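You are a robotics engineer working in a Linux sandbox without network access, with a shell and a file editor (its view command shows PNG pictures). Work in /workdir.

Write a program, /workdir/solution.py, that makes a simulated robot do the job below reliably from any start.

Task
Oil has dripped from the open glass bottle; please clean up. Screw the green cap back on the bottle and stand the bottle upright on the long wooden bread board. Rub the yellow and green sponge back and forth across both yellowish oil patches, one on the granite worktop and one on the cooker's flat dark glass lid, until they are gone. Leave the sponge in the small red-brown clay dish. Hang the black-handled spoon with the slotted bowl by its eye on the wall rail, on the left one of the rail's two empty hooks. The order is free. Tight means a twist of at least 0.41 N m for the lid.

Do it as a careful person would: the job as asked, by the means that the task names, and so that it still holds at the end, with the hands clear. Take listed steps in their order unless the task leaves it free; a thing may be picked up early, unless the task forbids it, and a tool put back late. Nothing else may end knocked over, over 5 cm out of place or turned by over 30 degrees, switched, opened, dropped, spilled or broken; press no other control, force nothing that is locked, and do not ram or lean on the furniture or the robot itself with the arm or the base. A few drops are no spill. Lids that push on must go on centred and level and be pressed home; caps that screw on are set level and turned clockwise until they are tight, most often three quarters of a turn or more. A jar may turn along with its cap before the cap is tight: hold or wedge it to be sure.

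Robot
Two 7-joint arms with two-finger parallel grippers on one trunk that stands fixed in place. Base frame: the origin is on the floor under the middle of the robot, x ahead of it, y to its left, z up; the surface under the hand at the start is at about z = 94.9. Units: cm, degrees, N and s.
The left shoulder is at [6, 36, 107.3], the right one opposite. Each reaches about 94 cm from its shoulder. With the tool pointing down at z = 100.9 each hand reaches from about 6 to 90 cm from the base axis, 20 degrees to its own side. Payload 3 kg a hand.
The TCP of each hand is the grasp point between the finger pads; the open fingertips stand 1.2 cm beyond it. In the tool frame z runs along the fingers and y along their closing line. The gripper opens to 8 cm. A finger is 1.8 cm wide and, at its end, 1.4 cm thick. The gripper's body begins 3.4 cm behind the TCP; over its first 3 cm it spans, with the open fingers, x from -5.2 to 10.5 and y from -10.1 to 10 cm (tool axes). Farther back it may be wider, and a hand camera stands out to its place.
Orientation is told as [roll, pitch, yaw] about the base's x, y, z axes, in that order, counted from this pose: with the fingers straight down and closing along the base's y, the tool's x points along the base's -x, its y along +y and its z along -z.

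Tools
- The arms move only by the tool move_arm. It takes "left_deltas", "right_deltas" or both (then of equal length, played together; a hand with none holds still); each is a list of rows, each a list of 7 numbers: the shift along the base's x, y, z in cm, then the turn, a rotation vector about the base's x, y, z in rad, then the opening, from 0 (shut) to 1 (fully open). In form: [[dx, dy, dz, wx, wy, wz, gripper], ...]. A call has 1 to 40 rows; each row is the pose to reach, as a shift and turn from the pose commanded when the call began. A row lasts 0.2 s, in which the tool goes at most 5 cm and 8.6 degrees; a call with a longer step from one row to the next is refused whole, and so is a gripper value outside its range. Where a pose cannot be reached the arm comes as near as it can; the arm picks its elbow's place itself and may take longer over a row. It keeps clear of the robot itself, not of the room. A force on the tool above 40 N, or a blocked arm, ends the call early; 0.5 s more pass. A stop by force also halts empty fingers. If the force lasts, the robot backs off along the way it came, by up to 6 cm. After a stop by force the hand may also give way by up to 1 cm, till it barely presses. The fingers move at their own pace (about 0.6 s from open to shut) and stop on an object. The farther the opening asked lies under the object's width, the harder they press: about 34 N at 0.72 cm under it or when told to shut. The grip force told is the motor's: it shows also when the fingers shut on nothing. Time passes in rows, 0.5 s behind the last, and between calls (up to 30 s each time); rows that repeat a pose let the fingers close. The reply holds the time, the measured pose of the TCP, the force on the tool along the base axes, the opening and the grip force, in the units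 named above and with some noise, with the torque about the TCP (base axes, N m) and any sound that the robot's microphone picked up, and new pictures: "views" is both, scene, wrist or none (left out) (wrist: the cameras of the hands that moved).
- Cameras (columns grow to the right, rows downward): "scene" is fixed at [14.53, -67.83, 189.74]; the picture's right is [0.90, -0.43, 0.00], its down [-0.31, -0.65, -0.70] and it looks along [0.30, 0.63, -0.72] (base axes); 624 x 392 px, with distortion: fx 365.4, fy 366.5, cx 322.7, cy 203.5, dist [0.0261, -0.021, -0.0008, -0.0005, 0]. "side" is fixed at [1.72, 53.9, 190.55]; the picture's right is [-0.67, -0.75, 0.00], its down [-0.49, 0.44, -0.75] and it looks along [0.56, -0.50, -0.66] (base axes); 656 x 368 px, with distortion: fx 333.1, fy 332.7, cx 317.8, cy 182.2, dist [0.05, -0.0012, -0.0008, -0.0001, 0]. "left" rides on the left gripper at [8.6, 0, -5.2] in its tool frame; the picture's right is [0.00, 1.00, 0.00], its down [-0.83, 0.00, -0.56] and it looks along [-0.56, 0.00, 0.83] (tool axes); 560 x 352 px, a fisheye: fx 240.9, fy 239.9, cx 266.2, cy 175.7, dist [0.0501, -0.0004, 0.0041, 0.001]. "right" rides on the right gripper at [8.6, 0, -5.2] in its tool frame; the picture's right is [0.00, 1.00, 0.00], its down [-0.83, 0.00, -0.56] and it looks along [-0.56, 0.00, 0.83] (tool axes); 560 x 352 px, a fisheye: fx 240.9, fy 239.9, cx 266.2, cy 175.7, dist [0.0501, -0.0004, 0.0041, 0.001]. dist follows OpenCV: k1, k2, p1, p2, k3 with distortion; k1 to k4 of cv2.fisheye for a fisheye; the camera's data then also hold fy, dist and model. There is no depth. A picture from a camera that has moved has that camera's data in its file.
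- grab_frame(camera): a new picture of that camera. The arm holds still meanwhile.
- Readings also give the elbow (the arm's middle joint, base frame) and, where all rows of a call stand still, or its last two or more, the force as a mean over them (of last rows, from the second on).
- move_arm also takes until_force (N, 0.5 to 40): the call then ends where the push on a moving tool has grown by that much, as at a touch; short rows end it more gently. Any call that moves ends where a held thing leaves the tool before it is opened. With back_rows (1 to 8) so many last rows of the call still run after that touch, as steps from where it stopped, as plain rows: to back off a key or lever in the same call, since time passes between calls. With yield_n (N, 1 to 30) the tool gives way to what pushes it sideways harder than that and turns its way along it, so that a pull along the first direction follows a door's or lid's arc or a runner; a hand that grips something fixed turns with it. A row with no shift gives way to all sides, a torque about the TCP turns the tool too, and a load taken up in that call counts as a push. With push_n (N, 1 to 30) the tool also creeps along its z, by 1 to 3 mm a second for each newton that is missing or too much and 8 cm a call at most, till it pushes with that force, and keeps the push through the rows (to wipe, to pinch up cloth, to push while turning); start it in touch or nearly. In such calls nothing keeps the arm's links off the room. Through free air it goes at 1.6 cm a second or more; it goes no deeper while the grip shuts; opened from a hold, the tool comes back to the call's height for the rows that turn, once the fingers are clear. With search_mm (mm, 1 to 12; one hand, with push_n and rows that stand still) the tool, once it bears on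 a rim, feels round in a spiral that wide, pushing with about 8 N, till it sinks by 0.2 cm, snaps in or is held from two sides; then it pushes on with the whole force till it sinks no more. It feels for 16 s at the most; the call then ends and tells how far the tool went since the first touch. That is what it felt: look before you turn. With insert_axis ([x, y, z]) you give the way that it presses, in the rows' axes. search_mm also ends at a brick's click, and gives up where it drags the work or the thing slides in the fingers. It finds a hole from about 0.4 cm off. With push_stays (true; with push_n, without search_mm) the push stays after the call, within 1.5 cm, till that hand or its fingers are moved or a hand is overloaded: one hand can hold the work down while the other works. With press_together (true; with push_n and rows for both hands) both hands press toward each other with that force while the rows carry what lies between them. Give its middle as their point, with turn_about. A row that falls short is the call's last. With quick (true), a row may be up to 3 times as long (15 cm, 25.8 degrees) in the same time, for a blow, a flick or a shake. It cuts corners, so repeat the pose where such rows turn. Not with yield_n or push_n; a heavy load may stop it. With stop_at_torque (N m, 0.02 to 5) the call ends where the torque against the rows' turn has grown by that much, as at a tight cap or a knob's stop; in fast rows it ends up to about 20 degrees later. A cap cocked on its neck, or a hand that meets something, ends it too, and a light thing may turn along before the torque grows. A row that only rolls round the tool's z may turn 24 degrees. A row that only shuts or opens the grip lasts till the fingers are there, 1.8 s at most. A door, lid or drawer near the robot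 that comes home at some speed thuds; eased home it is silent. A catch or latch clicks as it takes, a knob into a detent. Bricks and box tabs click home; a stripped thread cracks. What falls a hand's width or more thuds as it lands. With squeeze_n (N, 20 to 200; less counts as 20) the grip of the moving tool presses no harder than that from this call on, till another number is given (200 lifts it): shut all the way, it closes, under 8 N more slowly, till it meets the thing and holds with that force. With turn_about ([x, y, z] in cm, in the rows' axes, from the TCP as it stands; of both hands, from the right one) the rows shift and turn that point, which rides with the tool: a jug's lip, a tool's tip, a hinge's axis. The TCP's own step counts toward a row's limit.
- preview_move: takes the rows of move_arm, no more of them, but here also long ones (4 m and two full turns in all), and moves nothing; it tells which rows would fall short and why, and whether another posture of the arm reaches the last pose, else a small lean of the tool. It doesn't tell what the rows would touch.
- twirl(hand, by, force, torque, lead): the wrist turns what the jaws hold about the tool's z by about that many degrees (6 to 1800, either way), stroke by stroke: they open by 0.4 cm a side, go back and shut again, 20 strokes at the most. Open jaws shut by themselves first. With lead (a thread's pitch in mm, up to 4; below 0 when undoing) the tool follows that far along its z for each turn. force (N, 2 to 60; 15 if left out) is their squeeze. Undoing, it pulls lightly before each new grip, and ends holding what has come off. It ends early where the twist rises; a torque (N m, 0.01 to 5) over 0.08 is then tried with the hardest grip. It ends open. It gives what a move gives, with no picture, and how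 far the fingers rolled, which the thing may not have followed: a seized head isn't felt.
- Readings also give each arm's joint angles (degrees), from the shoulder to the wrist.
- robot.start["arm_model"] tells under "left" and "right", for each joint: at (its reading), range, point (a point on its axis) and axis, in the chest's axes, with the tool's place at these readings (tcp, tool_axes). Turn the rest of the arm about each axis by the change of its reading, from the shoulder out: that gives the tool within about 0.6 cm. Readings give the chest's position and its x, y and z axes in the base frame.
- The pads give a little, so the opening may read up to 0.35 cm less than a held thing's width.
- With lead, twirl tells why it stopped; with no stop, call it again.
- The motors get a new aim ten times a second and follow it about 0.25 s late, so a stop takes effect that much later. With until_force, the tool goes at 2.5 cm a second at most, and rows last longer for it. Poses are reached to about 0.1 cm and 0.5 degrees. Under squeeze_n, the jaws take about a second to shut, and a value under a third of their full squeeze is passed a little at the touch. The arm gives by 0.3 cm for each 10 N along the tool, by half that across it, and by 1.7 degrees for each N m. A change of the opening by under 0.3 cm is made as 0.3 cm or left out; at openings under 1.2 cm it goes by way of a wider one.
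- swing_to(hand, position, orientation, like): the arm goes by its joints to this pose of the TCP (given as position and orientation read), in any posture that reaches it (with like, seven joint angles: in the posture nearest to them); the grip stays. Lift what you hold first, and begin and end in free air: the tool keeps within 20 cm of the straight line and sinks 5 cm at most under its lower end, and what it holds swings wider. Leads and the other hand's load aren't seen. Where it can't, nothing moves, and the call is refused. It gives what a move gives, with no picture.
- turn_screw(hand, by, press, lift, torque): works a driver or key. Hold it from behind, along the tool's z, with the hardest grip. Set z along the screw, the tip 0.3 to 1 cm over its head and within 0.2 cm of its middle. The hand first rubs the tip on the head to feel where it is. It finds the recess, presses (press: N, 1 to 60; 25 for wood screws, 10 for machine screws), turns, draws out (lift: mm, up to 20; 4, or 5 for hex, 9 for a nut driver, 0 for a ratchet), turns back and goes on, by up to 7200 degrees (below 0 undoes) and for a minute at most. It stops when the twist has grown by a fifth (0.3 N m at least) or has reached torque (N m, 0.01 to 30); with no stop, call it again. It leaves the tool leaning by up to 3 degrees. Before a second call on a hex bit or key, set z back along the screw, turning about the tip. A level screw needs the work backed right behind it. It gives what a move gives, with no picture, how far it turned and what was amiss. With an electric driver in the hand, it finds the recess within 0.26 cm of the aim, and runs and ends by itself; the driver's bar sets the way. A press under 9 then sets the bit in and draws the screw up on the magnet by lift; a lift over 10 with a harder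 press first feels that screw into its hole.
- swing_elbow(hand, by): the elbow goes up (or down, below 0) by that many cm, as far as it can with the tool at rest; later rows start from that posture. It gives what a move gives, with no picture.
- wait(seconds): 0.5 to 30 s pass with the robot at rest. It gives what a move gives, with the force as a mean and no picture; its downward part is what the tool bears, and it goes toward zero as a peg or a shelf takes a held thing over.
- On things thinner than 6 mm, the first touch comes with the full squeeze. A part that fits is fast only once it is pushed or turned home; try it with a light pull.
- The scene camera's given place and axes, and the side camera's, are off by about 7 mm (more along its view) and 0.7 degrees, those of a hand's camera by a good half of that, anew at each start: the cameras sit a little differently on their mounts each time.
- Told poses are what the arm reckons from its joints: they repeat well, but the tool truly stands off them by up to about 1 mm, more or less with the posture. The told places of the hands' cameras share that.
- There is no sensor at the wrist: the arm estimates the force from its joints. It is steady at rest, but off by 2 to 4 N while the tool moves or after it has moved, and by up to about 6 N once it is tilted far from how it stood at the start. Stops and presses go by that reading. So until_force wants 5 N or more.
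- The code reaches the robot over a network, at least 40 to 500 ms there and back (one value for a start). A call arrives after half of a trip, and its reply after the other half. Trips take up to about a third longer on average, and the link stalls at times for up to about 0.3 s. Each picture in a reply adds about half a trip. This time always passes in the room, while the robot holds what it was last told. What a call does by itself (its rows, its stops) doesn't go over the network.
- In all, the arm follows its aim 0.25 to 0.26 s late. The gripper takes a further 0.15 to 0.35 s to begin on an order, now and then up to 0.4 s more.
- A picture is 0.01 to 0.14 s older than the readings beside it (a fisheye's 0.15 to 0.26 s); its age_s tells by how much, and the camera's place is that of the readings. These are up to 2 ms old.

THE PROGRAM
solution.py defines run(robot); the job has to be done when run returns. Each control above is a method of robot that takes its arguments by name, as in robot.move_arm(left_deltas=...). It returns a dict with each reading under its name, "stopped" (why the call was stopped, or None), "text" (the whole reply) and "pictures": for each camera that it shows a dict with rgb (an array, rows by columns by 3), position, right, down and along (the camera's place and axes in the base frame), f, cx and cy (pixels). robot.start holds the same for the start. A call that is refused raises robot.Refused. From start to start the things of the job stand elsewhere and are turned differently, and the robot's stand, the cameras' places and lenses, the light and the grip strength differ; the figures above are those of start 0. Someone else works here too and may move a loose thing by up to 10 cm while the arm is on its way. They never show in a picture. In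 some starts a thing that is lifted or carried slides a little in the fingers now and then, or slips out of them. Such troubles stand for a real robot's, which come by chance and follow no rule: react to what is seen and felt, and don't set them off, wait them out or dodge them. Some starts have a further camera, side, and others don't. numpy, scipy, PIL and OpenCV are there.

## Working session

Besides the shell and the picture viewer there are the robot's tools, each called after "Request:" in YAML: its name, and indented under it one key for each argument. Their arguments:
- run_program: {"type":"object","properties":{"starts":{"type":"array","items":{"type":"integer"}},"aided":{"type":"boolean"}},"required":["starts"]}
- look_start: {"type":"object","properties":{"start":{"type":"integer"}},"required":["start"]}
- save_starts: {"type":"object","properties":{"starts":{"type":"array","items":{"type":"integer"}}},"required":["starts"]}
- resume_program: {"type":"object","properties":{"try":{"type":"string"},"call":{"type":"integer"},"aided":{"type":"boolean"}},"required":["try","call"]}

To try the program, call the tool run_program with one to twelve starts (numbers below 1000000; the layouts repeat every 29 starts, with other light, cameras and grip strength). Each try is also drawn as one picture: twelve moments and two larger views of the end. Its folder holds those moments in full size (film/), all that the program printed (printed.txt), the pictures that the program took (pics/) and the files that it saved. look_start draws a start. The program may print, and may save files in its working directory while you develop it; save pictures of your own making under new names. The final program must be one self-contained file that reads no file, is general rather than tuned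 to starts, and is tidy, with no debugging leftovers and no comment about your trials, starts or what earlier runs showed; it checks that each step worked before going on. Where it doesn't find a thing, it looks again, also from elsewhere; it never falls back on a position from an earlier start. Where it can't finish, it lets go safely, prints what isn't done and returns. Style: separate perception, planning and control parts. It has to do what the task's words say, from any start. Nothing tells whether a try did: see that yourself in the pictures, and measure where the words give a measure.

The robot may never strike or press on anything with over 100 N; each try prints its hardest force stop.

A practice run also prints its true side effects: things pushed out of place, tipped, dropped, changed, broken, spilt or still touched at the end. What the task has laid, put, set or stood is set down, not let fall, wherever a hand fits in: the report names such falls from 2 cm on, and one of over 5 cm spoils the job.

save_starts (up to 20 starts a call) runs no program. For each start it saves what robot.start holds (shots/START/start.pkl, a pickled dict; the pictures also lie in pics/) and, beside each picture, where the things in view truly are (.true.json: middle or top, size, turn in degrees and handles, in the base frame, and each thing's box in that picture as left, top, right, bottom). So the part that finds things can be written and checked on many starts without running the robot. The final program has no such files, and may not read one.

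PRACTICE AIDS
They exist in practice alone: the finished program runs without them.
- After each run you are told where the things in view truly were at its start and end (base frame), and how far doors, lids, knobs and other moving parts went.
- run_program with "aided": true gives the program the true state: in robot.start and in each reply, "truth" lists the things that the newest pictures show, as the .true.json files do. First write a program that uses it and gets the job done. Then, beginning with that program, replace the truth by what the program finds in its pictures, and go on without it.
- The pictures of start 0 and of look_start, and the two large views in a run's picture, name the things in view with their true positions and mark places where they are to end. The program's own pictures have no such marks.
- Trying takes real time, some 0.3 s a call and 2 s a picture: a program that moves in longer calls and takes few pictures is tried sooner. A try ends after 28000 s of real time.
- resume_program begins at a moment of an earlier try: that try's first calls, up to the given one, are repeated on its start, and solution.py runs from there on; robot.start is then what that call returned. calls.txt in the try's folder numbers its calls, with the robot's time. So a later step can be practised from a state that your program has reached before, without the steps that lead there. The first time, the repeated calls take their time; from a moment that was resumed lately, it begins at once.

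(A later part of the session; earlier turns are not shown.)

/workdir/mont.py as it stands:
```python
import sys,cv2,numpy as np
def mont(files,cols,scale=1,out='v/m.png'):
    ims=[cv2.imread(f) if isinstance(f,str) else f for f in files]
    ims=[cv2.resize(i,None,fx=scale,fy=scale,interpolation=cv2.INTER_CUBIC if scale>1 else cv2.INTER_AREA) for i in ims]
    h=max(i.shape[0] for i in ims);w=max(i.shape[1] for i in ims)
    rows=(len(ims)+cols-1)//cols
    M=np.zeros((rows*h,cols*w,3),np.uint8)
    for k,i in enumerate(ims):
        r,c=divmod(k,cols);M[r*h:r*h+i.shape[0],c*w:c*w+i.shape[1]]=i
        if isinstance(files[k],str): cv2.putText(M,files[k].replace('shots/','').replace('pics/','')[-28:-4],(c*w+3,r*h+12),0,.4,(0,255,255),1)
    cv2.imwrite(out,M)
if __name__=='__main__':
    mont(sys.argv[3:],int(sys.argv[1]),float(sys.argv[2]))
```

View /workdir/v/m.png

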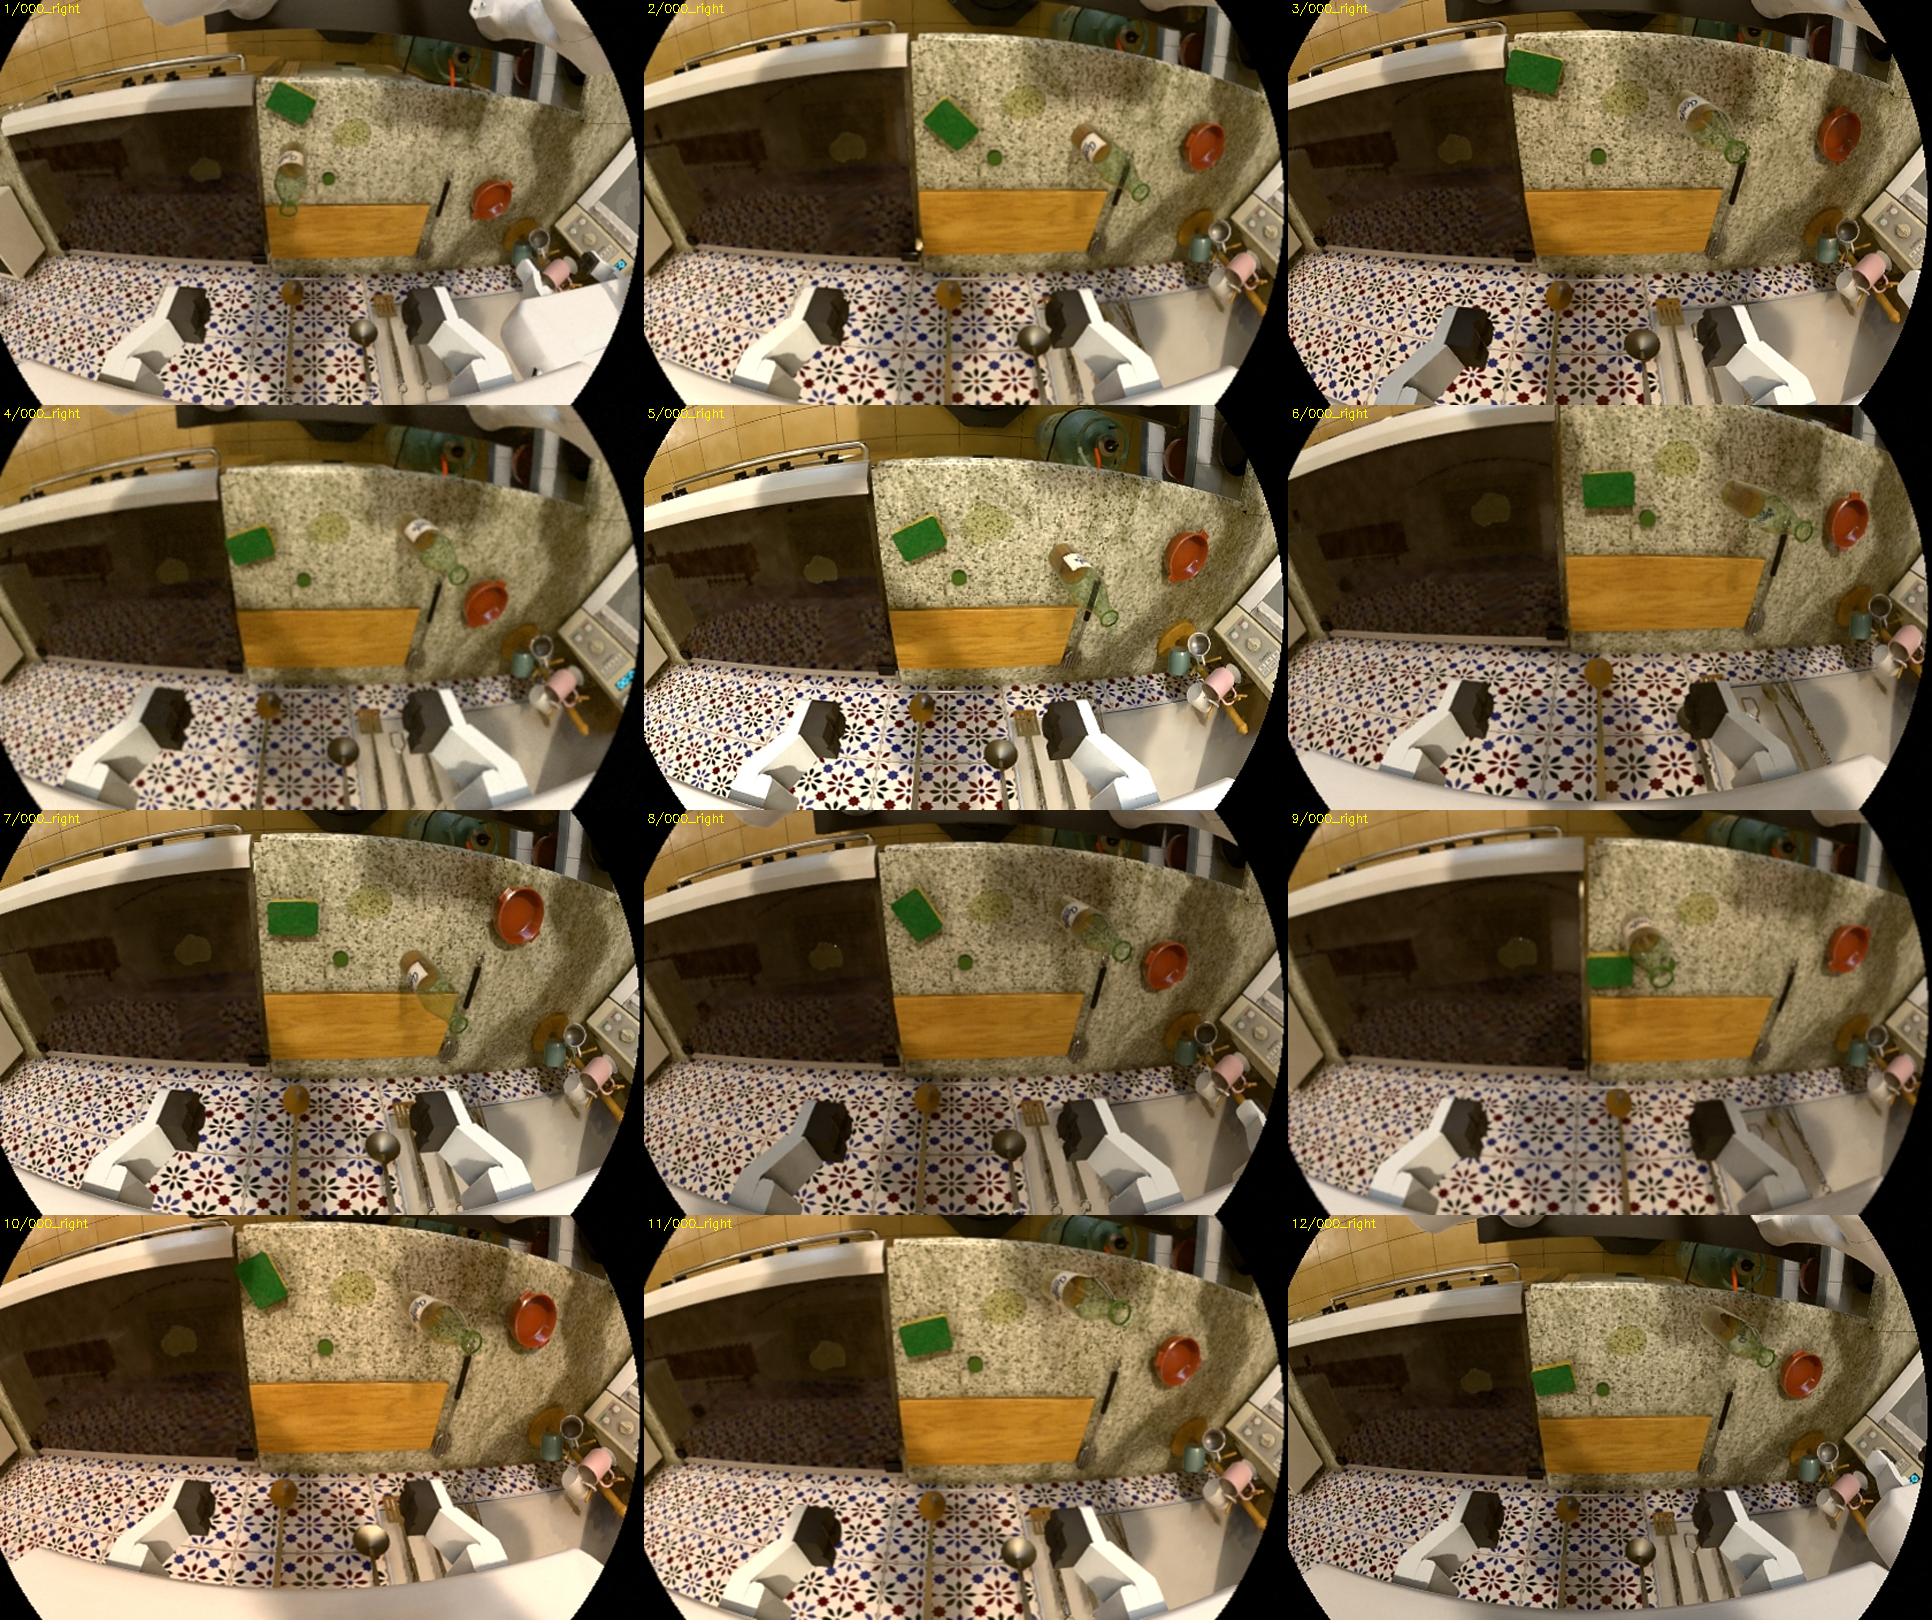

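```bash
cd /workdir && mkdir -p dev && cat > dev/base0.py <<'E'
import numpy as np, cv2, pickle, json
from scipy.spatial.transform import Rotation as Rot
R0=np.diag([-1.,1.,-1.])
def rpy2R(o): return Rot.from_euler('xyz',o,degrees=True).as_matrix()@R0
def R2rpy(R): return Rot.from_matrix(R@R0).as_euler('xyz',degrees=True)
def frame(z,x):
    z=np.array(z,float);z/=np.linalg.norm(z);x=np.array(x,float);x-=z*(x@z);x/=np.linalg.norm(x)
    return np.column_stack([x,np.cross(z,x),z])
class B:
    def __init__(s,robot):
        s.r=robot;s.last=robot.start;s.g={h:min(1,robot.start[h+'_grip_width']/8) for h in('left','right')}
    def pose(s,h): return np.array(s.last[h+'_position']),rpy2R(s.last[h+'_orientation'])
    def call(s,n,**k):
        r=getattr(s.r,n)(**k)
        if 'left_position' in r: s.last=r
        return r
    def show(s,h,tag=''):
        r=s.last;print(tag,h,'t',r['time'],r[h+'_position'],r[h+'_orientation'],'F',r[h+'_force'],'T',r[h+'_ft_torque'],'w',r[h+'_grip_width'],r[h+'_grasp_force'],'q',r[h+'_joint angles'],r['stopped'])
    def go(s,h,p=None,R=None,g=None,step=4.,hold=0,**k):
        p0,Ra=s.pose(h)
        d=np.zeros(3) if p is None else np.array(p,float)-p0
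        w=np.zeros(3) if R is None else Rot.from_matrix(R@Ra.T).as_rotvec()
        if g is not None:s.g[h]=g
        n=max(1,int(np.ceil(max(np.linalg.norm(d)/step,np.degrees(np.linalg.norm(w))/8))))
        rows=[[*map(float,d*i/n),*map(float,w*i/n),s.g[h]] for i in range(1,n+1)]
        rows+=[rows[-1]]*hold
        r=s.call('move_arm',**{h+'_deltas':rows},**k);s.show(h,'go');return r
    def snap(s,c): return s.call('grab_frame',camera=c)
E
cat > dev/e1.py <<'E'
def run(robot):
    b=B(robot)
    print(robot.start.get('truth'))
    r=b.go('right',[50,-15,106],rpy2R([0,0,0]));print(r['text']);print(list(r))
    r=b.snap('right');print(r['text'],list(r),r.get('truth'))
    b.go('right',[50,-15,100],rpy2R([0,0,0]));b.snap('right')
    b.go('right',[40,-15,103],rpy2R([0,-15,0]));b.snap('right')
    b.go('right',[45,-15,125],rpy2R([0,0,0]))
    b.go('right',[45,-45,115],rpy2R([0,0,0]));b.snap('right')
    b.go('left',[55,18,135],rpy2R([0,0,0]))
    b.go('left',[60,18,112],rpy2R([0,0,0]));b.snap('left')
    b.go('left',[55,18,102],rpy2R([0,0,0]));b.snap('left')
    b.go('left',[55,18,130],rpy2R([0,0,0]))
    b.go('left',[36,10.4,126],rpy2R([0,0,0]));b.snap('left')
    b.go('left',[40,35,135],rpy2R([0,0,0]))
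    b.go('right',[50,-25,130],rpy2R([0,0,0]))
    R=frame([1,0,0],[0,0,1])
    r=b.call('preview_move',right_deltas=[[10,10,0,*Rot.from_matrix(R@R0).as_rotvec().tolist(),1]]);print(r)
    r=b.call('swing_to',hand='right',position=[62,-13,134],orientation=R2rpy(R).tolist());print(r['text'])
    r=b.snap('right');print(r.get('truth'))
    b.go('right',[74,-13,131],R);b.snap('right');b.snap('scene');b.snap('side')
    b.go('right',[74,-20,131],frame([1,.5,0],[0,0,1]));b.snap('right')
E
cat dev/base0.py dev/e1.py > solution.py
```

```text
(no output)
```

Request:
run_program:
  starts: [0]
  aided: true

```text
start 0: the program ran to its end; ended at 37 s after 28 calls; force stops 0; side effects: none; picture: runs/003_start0/film.png
truly, at the start (base frame, cm): screw-top oil bottle middle [35.8, 10.4, 107.3], turned -26.0 degrees; long bread board middle [65.9, -10.0, 95.7], turned -90.0 degrees; sponge middle [41.3, -22.3, 96.5]; small clay dish middle [56.4, 34.3, 96.8], turned -94.0 degrees; slotted spoon middle [66.6, 18.0, 95.7], turned -90.0 degrees; tool rail hook 6 top [84.8, -13.0, 137.1], turned -90.0 degrees
truly, at the end (base frame, cm): screw-top oil bottle middle [35.8, 10.4, 107.3], turned -26.0 degrees; long bread board middle [65.9, -10.0, 95.7], turned -90.0 degrees; sponge middle [41.3, -22.3, 96.5]; small clay dish middle [56.4, 34.3, 96.8], turned -94.0 degrees; slotted spoon middle [66.6, 18.0, 95.7], turned -90.0 degrees; tool rail hook 6 top [84.8, -13.0, 137.1], turned -90.0 degrees; tea strainer middle [85.0, -5.5, 127.1], turned -90.0 degrees; serving spoon middle [85.0, -24.5, 119.6], turned -90.0 degrees; potato masher middle [85.1, 2.5, 122.6], turned -90.0 degrees; bottle opener middle [85.1, 8.7, 126.5], turned -90.0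 degrees; sauce spoon middle [85.1, 15.5, 124.6], turned -90.0 degrees; coffee cup middle [69.2, 53.6, 119.6], turned 71.0 degrees; lid middle [52.0, -15.0, 95.7], turned -90.0 degrees; coffee cup middle [75.9, 53.4, 117.5], turned -164.0 degrees; coffee cup middle [71.5, 59.8, 117.2], turned -58.0 degrees
truly, parts that move: top green drawer slides from 0 (shut) to 390 (open) mm: 0 at the start, 0 to 0 on the way, 0 at the end; oven dial turns from 0 (shut) to 240 (open) degrees: 0 at the start, 0 to 0 on the way, 0 at the end; front left burner knob turns from 0 (shut) to 180 (open) degrees: 0 at the start, 0 to 0 on the way, 0 at the end; cooker glass lid turns from 0 (shut) to 90 (open) degrees: -0 at the start, -0 to -0 on the way, -0 at the end; back left burner knob turns from 0 (shut) to 180 (open) degrees: 0 at the start, 0 to 0 on the way, 0 at the end
88, -27.4, 138.58]
chest position: [0.01, -0.0, 107.32]
chest axes: [[1.0, 0.0, 0.0], [0.0, 1.0, 0.0], [0.0, 0.0, 1.0]]
[{'name': 'screw-top oil bottle', 'centre': [35.8, 10.4, 107.3], 'size': [6.6, 6.6, 24.8], 'yaw': -26.0, 'tilt': 0, 'foot_top_z': [94.9, 119.7]}, {'name': 'long bread board', 'centre': [65.9, -10.0, 95.7], 'size': [46.0, 20.0, 1.6], 'yaw': -90.0, 'tilt': 0, 'foot_top_z': [94.9, 96.5]}, {'name': 'sponge', 'centre': [41.3, -22.3, 96.5], 'corners': [[46.0, -24.9, 95.2], [41.9, -16.9, 95.2], [36.6, -19.7, 95.2], [40.7, -27.7, 96.6]], 'top_z': 98.1}, {'name': 'small clay dish', 'centre': [56.4, 34.3, 96.8], 'size': [15.4, 12.4, 3.9], 'yaw': -94.0, 'tilt': 0, 'foot_top_z': [94.9, 98.8]}, {'name': 'slotted spoon', 'centre': [66.6, 18.0, 95.7], 'size': [6.9, 1.6, 34.4], 'yaw': -90.0, 'tilt': 90, 'foot_top_z': [94.9, 96.5]}, {'name': 'tool rail hook 6', 'top': [84.8, -13.0, 137.1], 'size': [0.8, 3.6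], 'yaw': -90.0}, {'name': 'tea strainer', 'centre': [85.0, -5.5, 127.1], 'size': [8.0, 2.8, 21.4], 'yaw': -90.0, 'tilt': 0, 'foot_top_z': [116.5, 137.8]}, {'name': 'potato masher', 'centre': [85.1, 2.5, 122.6], 'size': [6.0, 1.6, 30.4], 'yaw': -90.0, 'tilt': 0, 'foot_top_z': [107.5, 137.8]}, {'name': 'serving spoon', 'centre': [85.0, -24.5, 119.6], 'size': [6.8, 1.3, 36.4], 'yaw': -90.0, 'tilt': 0, 'foot_top_z': [101.5, 137.8]}, {'name': 'bottle opener', 'centre': [85.1, 8.7, 126.5], 'size': [4.1, 0.6, 22.7], 'yaw': -90.0, 'tilt': 0, 'foot_top_z': [115.1, 137.8]}, {'name': 'sauce spoon', 'centre': [85.1, 15.5, 124.6], 'size': [4.0, 0.8, 26.4], 'yaw': -90.0, 'tilt': 0, 'foot_top_z': [111.5, 137.8]}, {'name': 'coffee cup', 'centre': [69.2, 53.6, 119.6], 'size': [10.0, 6.5, 7.0], 'yaw': 71.0, 'tilt': 75, 'foot_top_z': [113.1, 126.1]}, {'name': 'lid', 'centre': [52.0, -15.0, 95.7], 'size': [3.3, 3.3, 1.6], 'yaw': -90.0, 'tilt': 0, 'foot_top_z': [94.9, 96.5]}, {'name': 'coffee cup', 'centre': [75.9, 53.4, 117.5], 'size': [10.0, 6.5, 7.0], 'yaw': -164.0, 'tilt': 67, 'foot_top_z': [110.7, 124.3]}, {'name': 'coffee cup', 'centre': [71.5, 59.8, 117.2], 'size': [10.0, 6.5, 7.0], 'yaw': -58.0, 'tilt': 75, 'foot_top_z': [110.7, 123.8]}]
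go right t 33.0 [74.06, -12.91, 131.01] [-164.1, 89.9, 16.1] F [3.4, 3.2, 3.8] T [-0.18, -0.09, -0.2] w 7.99 0.1 q [-30.4, 7.1, 52.2, 100.8, -127.6, 27.4, -55.1] None
go right t 36.1 [74.0, -20.22, 130.99] [-92.3, 89.9, 114.1] F [1.0, 3.5, 4.4] T [-0.24, -0.26, -0.05] w 7.99 0.1 q [-63.4, 41.7, 91.3, 94.4, -162.6, 4.8, -58.9] None
```

```bash
cd /workdir && ls runs/003_start0 runs/003_start0/pics; cut -c1-420 runs/003_start0/printed.txt | grep -v '^left_\|^right_\|^chest' | head -40; head -5 runs/003_start0/calls.txt | cut -c1-300; python3 mont.py 3 1.15 $(ls runs/003_start0/pics/*.png | grep -v 000_ | grep 'left\|right')
```

```text
runs/003_start0:
calls.txt
film
film.png
pics
printed.txt
solution.py

runs/003_start0/pics:
000_left.json
000_left.png
000_right.json
000_right.png
000_scene.json
000_scene.png
000_side.json
000_side.png
002_right.json
002_right.png
004_right.json
004_right.png
007_right.json
007_right.png
010_right.json
010_right.png
014_left.json
014_left.png
017_left.json
017_left.png
020_left.json
020_left.png
027_right.json
027_right.png
029_right.json
029_right.png
030_scene.json
030_scene.png
031_side.json
031_side.png
033_right.json
033_right.png
[{'name': 'screw-top oil bottle', 'centre': [35.8, 10.4, 107.3], 'size': [6.6, 6.6, 24.8], 'yaw': -26.0, 'tilt': 0, 'foot_top_z': [94.9, 119.7]}, {'name': 'long bread board', 'centre': [65.9, -10.0, 95.7], 'size': [46.0, 20.0, 1.6], 'yaw': -90.0, 'tilt': 0, 'foot_top_z': [94.9, 96.5]}, {'name': 'sponge', 'centre': [41.3, -22.3, 96.5], 'corners': [[46.0, -24.9, 95.2], [41.9, -16.9, 95.2], [36.6, -19.7, 95.2], [40.7, -
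go right t 2.9 [49.95, -15.04, 105.97] [-0.1, 0.0, 0.1] F [-0.6, 0.2, 2.4] T [0.0, 0.14, -0.04] w 7.99 0.1 q [8.0, -10.0, 16.9, 131.2, 3.3, 58.5, 22.9] None
time: 2.9
right joints allow a turn about the tool's z of: [100.0, -230.0]
['stopped', 'text', 'time', 'left_position', 'left_orientation', 'left_force', 'left_ft_torque', 'left_grip_width', 'left_grasp_force', 'left_joint angles', 'left_elbow', 'right_position', 'right_orientation', 'right_force', 'right_ft_torque', 'right_grip_width', 'right_grasp_force', 'right_joint angles', 'right_elbow', "right joints allow a turn about the tool's z of", 'chest position', 'chest axes', 'truth', 'pictu
taken ['stopped', 'text', 'taken', 'truth', 'pictures'] [{'name': 'screw-top oil bottle', 'centre': [35.8, 10.4, 107.3], 'size': [6.6, 6.6, 24.8], 'yaw': -26.0, 'tilt': 0, 'foot_top_z': [94.9, 119.7]}, {'name': 'long bread board', 'centre': [65.9, -10.0, 95.7], 'size': [46.0, 20.0, 1.6], 'yaw': -90.0, 'tilt': 0, 'foot_top_z': [94.9, 96.5]}, {'name': 'sponge', 'centre': [41.3, -22.3, 96.5], 'corners': [[46.0, -24.9, 9
go right t 4.5 [50.03, -14.91, 100.01] [0.0, 0.0, 0.1] F [-1.1, 0.5, 1.8] T [0.1, 0.02, -0.13] w 7.99 0.1 q [8.0, -5.1, 17.4, 135.6, 2.0, 49.3, 24.0] None
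go right t 6.2 [40.02, -15.09, 103.05] [0.3, -15.3, -0.2] F [0.8, 1.0, 0.9] T [-0.17, 0.08, -0.05] w 7.99 0.1 q [13.5, -31.4, 21.5, 158.4, 4.7, 38.3, 30.1] None
go right t 8.7 [45.02, -14.99, 124.95] [0.0, 0.1, -0.1] F [0.4, 0.0, 0.3] T [-0.06, 0.18, -0.04] w 7.99 0.1 q [11.3, -21.1, 13.7, 113.9, 5.0, 86.8, 23.9] None
go right t 11.1 [44.94, -44.97, 114.96] [-0.1, 0.4, 0.1] F [0.8, 0.9, 0.6] T [0.01, 0.2, -0.04] w 7.99 0.0 q [-0.5, -29.0, -10.5, 135.4, -5.4, 73.7, -8.2] None
go left t 13.6 [55.05, 18.0, 135.02] [0.0, 0.1, -0.1] F [-0.3, 0.4, 1.6] T [-0.09, -0.14, -0.09] w 7.99 0.1 q [23.9, -0.5, -3.7, 77.4, 0.1, 103.2, 20.1] None
go left t 15.6 [59.92, 17.97, 112.0] [0.0, 0.0, 0.0] F [-1.5, 1.5, 1.2] T [-0.1, -0.09, 0.03] w 7.99 0.2 q [22.1, 1.9, -3.7, 108.9, 0.1, 69.3, 18.3] None
go left t 17.4 [55.03, 17.92, 101.97] [0.0, -0.1, 0.0] F [-1.2, 2.3, 2.0] T [-0.13, -0.08, -0.06] w 7.99 0.0 q [22.6, -0.9, -2.4, 127.7, -0.1, 53.2, 20.3] None
go left t 20.1 [55.0, 18.12, 129.99] [0.0, -0.1, 0.0] F [0.5, 1.3, 2.4] T [-0.2, 0.06, -0.16] w 7.99 0.0 q [21.5, -4.6, -1.4, 90.1, -0.2, 94.4, 20.1] None
go left t 22.1 [35.99, 10.34, 125.88] [0.1, -0.1, 0.0] F [-0.1, 1.5, 1.7] T [-0.15, -0.07, 0.13] w 7.99 0.0 q [31.4, -28.9, 6.8, 119.6, 3.1, 89.1, 37.3] None
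go left t 24.8 [40.0, 35.05, 135.08] [-0.2, 0.0, -0.1] F [-0.5, 2.0, 2.0] T [-0.24, 0.16, -0.09] w 7.99 0.0 q [24.5, -34.0, -13.8, 108.1, -7.7, 104.9, 11.0] None
go right t 26.9 [50.03, -25.03, 130.0] [0.0, 0.1, -0.2] F [0.5, 0.2, 0.3] T [-0.02, 0.12, -0.02] w 7.99 0.0 q [7.4, -16.7, 5.4, 102.8, 1.5, 94.0, 12.8] None
{'stopped': None, 'text': 'every row is in reach', 'every row is in reach': '', 'truth': [{'name': 'screw-top oil bottle', 'centre': [35.8, 10.4, 107.3], 'size': [6.6, 6.6, 24.8], 'yaw': -26.0, 'tilt': 0, 'foot_top_z': [94.9, 119.7]}, {'name': 'long bread board', 'centre': [65.9, -10.0, 95.7], 'size': [46.0, 20.0, 1.6], 'yaw': -90.0, 'tilt': 0, 'foot_top_z': [94.9, 96.5]}, {'name': 'sponge', 'centre': [41.3, -22.3, 9
time: 31.0
[{'name': 'screw-top oil bottle', 'centre': [35.8, 10.4, 107.3], 'size': [6.6, 6.6, 24.8], 'yaw': -26.0, 'tilt': 0, 'foot_top_z': [94.9, 119.7]}, {'name': 'long bread board', 'centre': [65.9, -10.0, 95.7], 'size': [46.0, 20.0, 1.6], 'yaw': -90.0, 'tilt': 0, 'foot_top_z': [94.9, 96.5]}, {'name': 'sponge', 'centre': [41.3, -22.3, 96.5], 'corners': [[46.0, -24.9, 95.2], [41.9, -16.9, 95.2], [36.6, -19.7, 95.2], [40.7, -
go right t 33.0 [74.06, -12.91, 131.01] [-164.1, 89.9, 16.1] F [3.4, 3.2, 3.8] T [-0.18, -0.09, -0.2] w 7.99 0.1 q [-30.4, 7.1, 52.2, 100.8, -127.6, 27.4, -55.1] None
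go right t 36.1 [74.0, -20.22, 130.99] [-92.3, 89.9, 114.1] F [1.0, 3.5, 4.4] T [-0.24, -0.26, -0.05] w 7.99 0.1 q [-63.4, 41.7, 91.3, 94.4, -162.6, 4.8, -58.9] None
1 2.9 s move_arm
2 3.2 s grab_frame
3 4.5 s move_arm
4 4.7 s grab_frame
5 6.2 s move_arm
```

View /workdir/v/m.png

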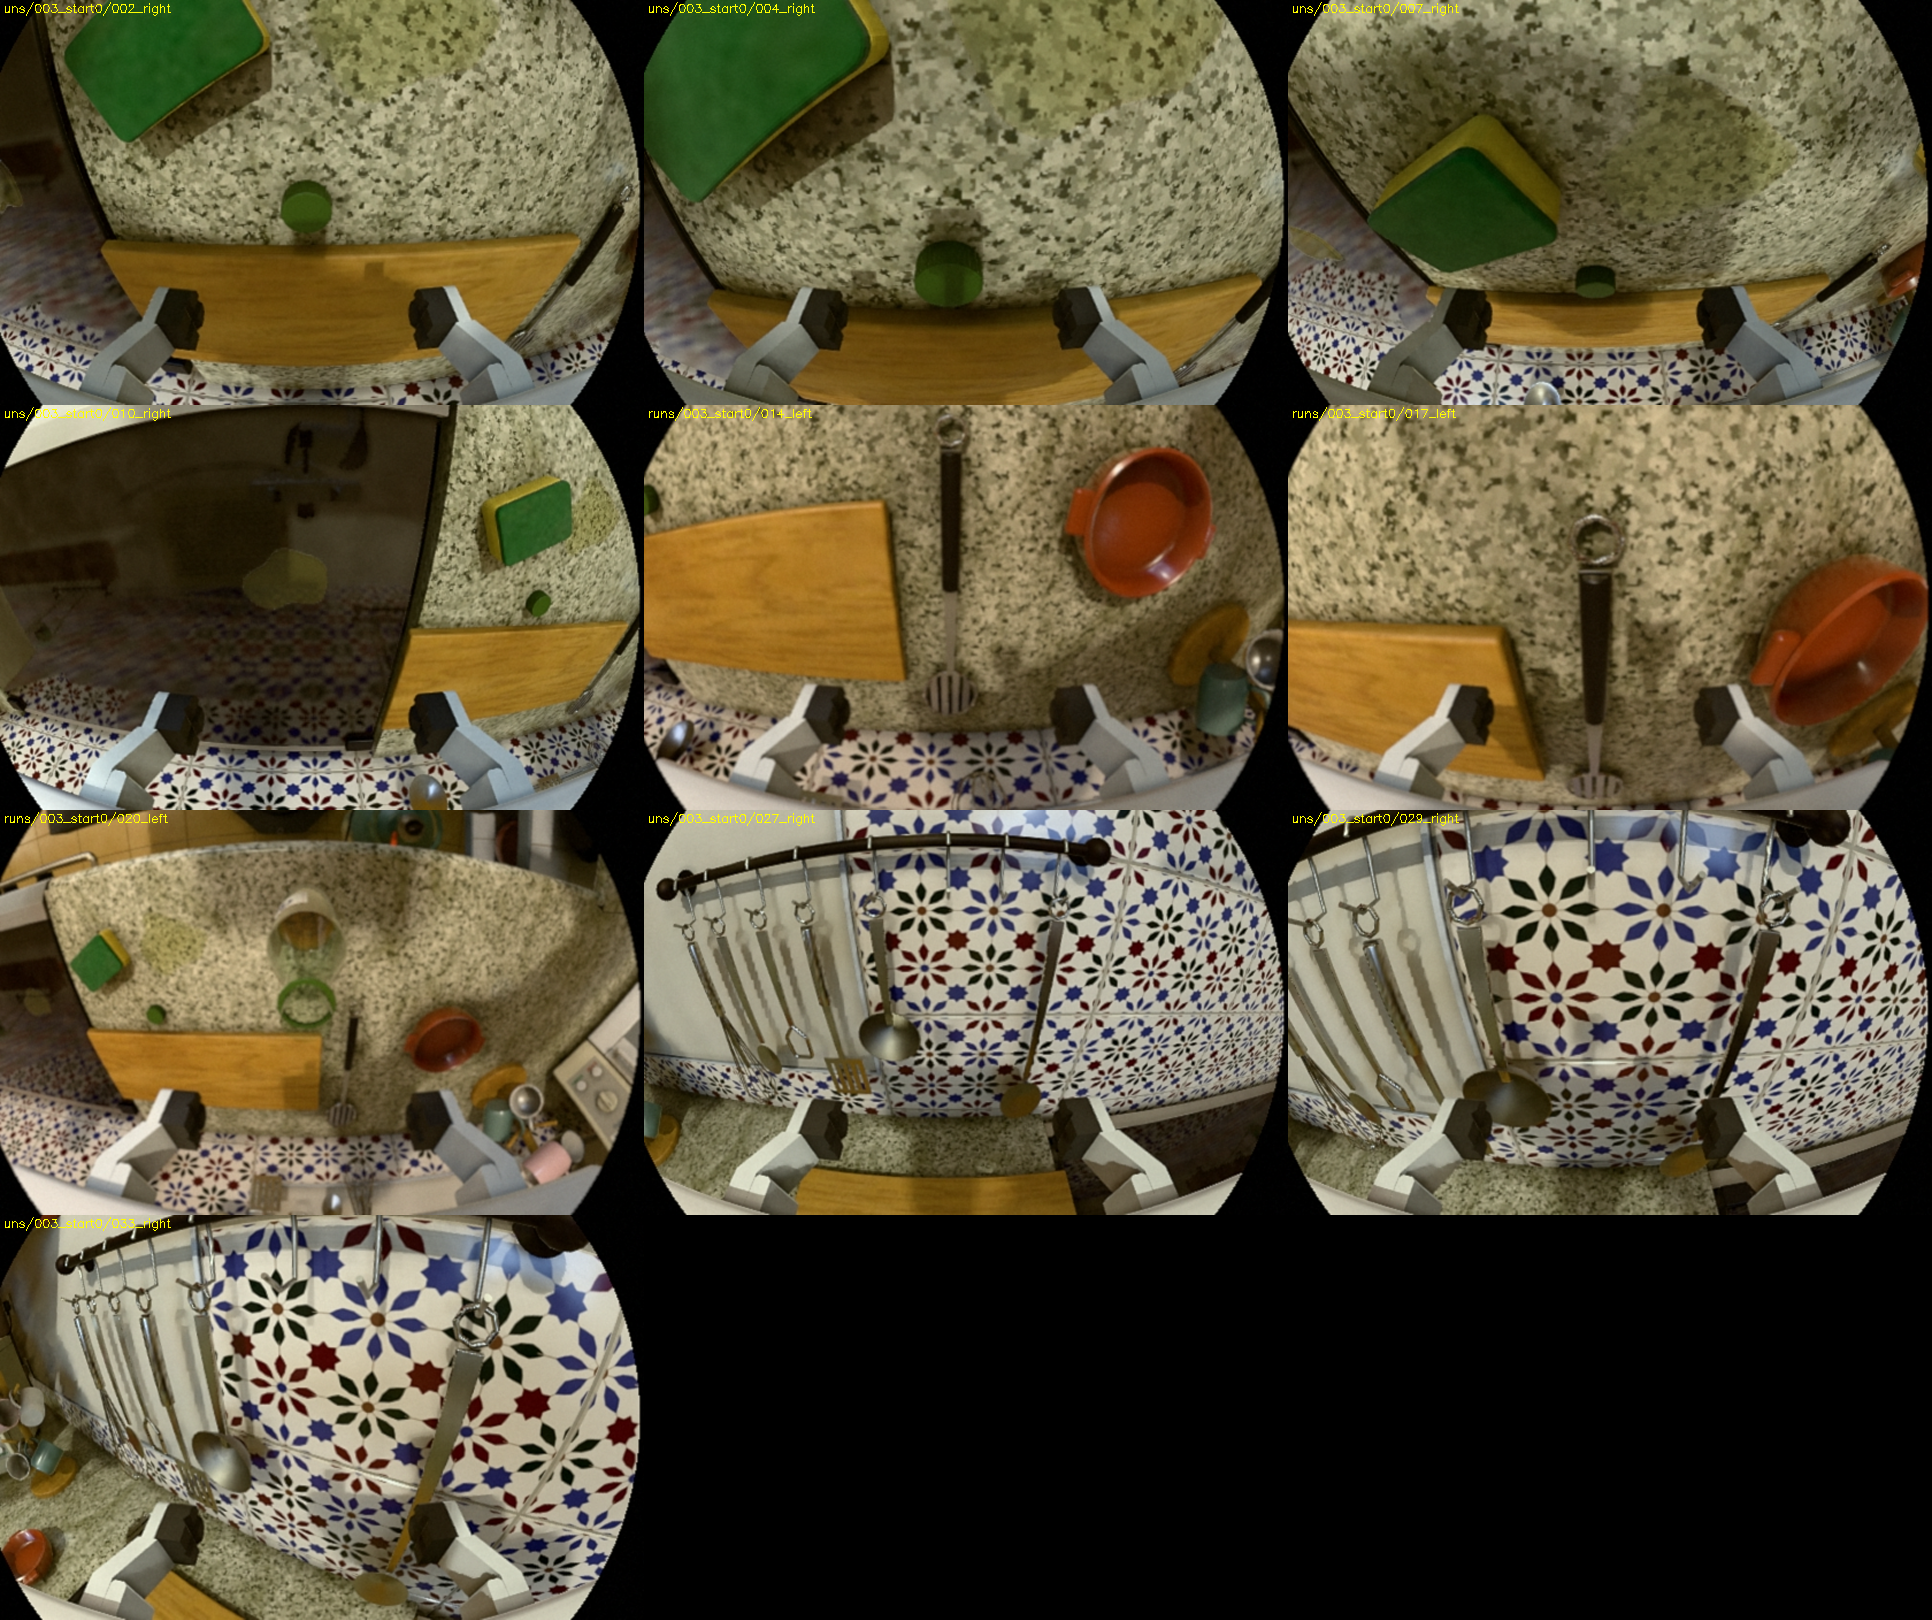

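```bash
cd /workdir && python3 -c "
import cv2
from mont import mont
d='runs/003_start0/pics/'
a=cv2.imread(d+'027_right.png')[0:130,130:430];b=cv2.imread(d+'029_right.png')[0:130,130:430];c=cv2.imread(d+'033_right.png')[0:130,150:450];e=cv2.imread(d+'033_right.png')[0:130,0:300]
f=cv2.imread(d+'030_scene.png')[0:200,300:600];g=cv2.imread(d+'031_side.png')[0:200,170:470]
mont([a,b,c,e],2,3.2,'v/m.png');mont([f,g],2,3,'v/m2.png')
"
```

```text
(no output)
```

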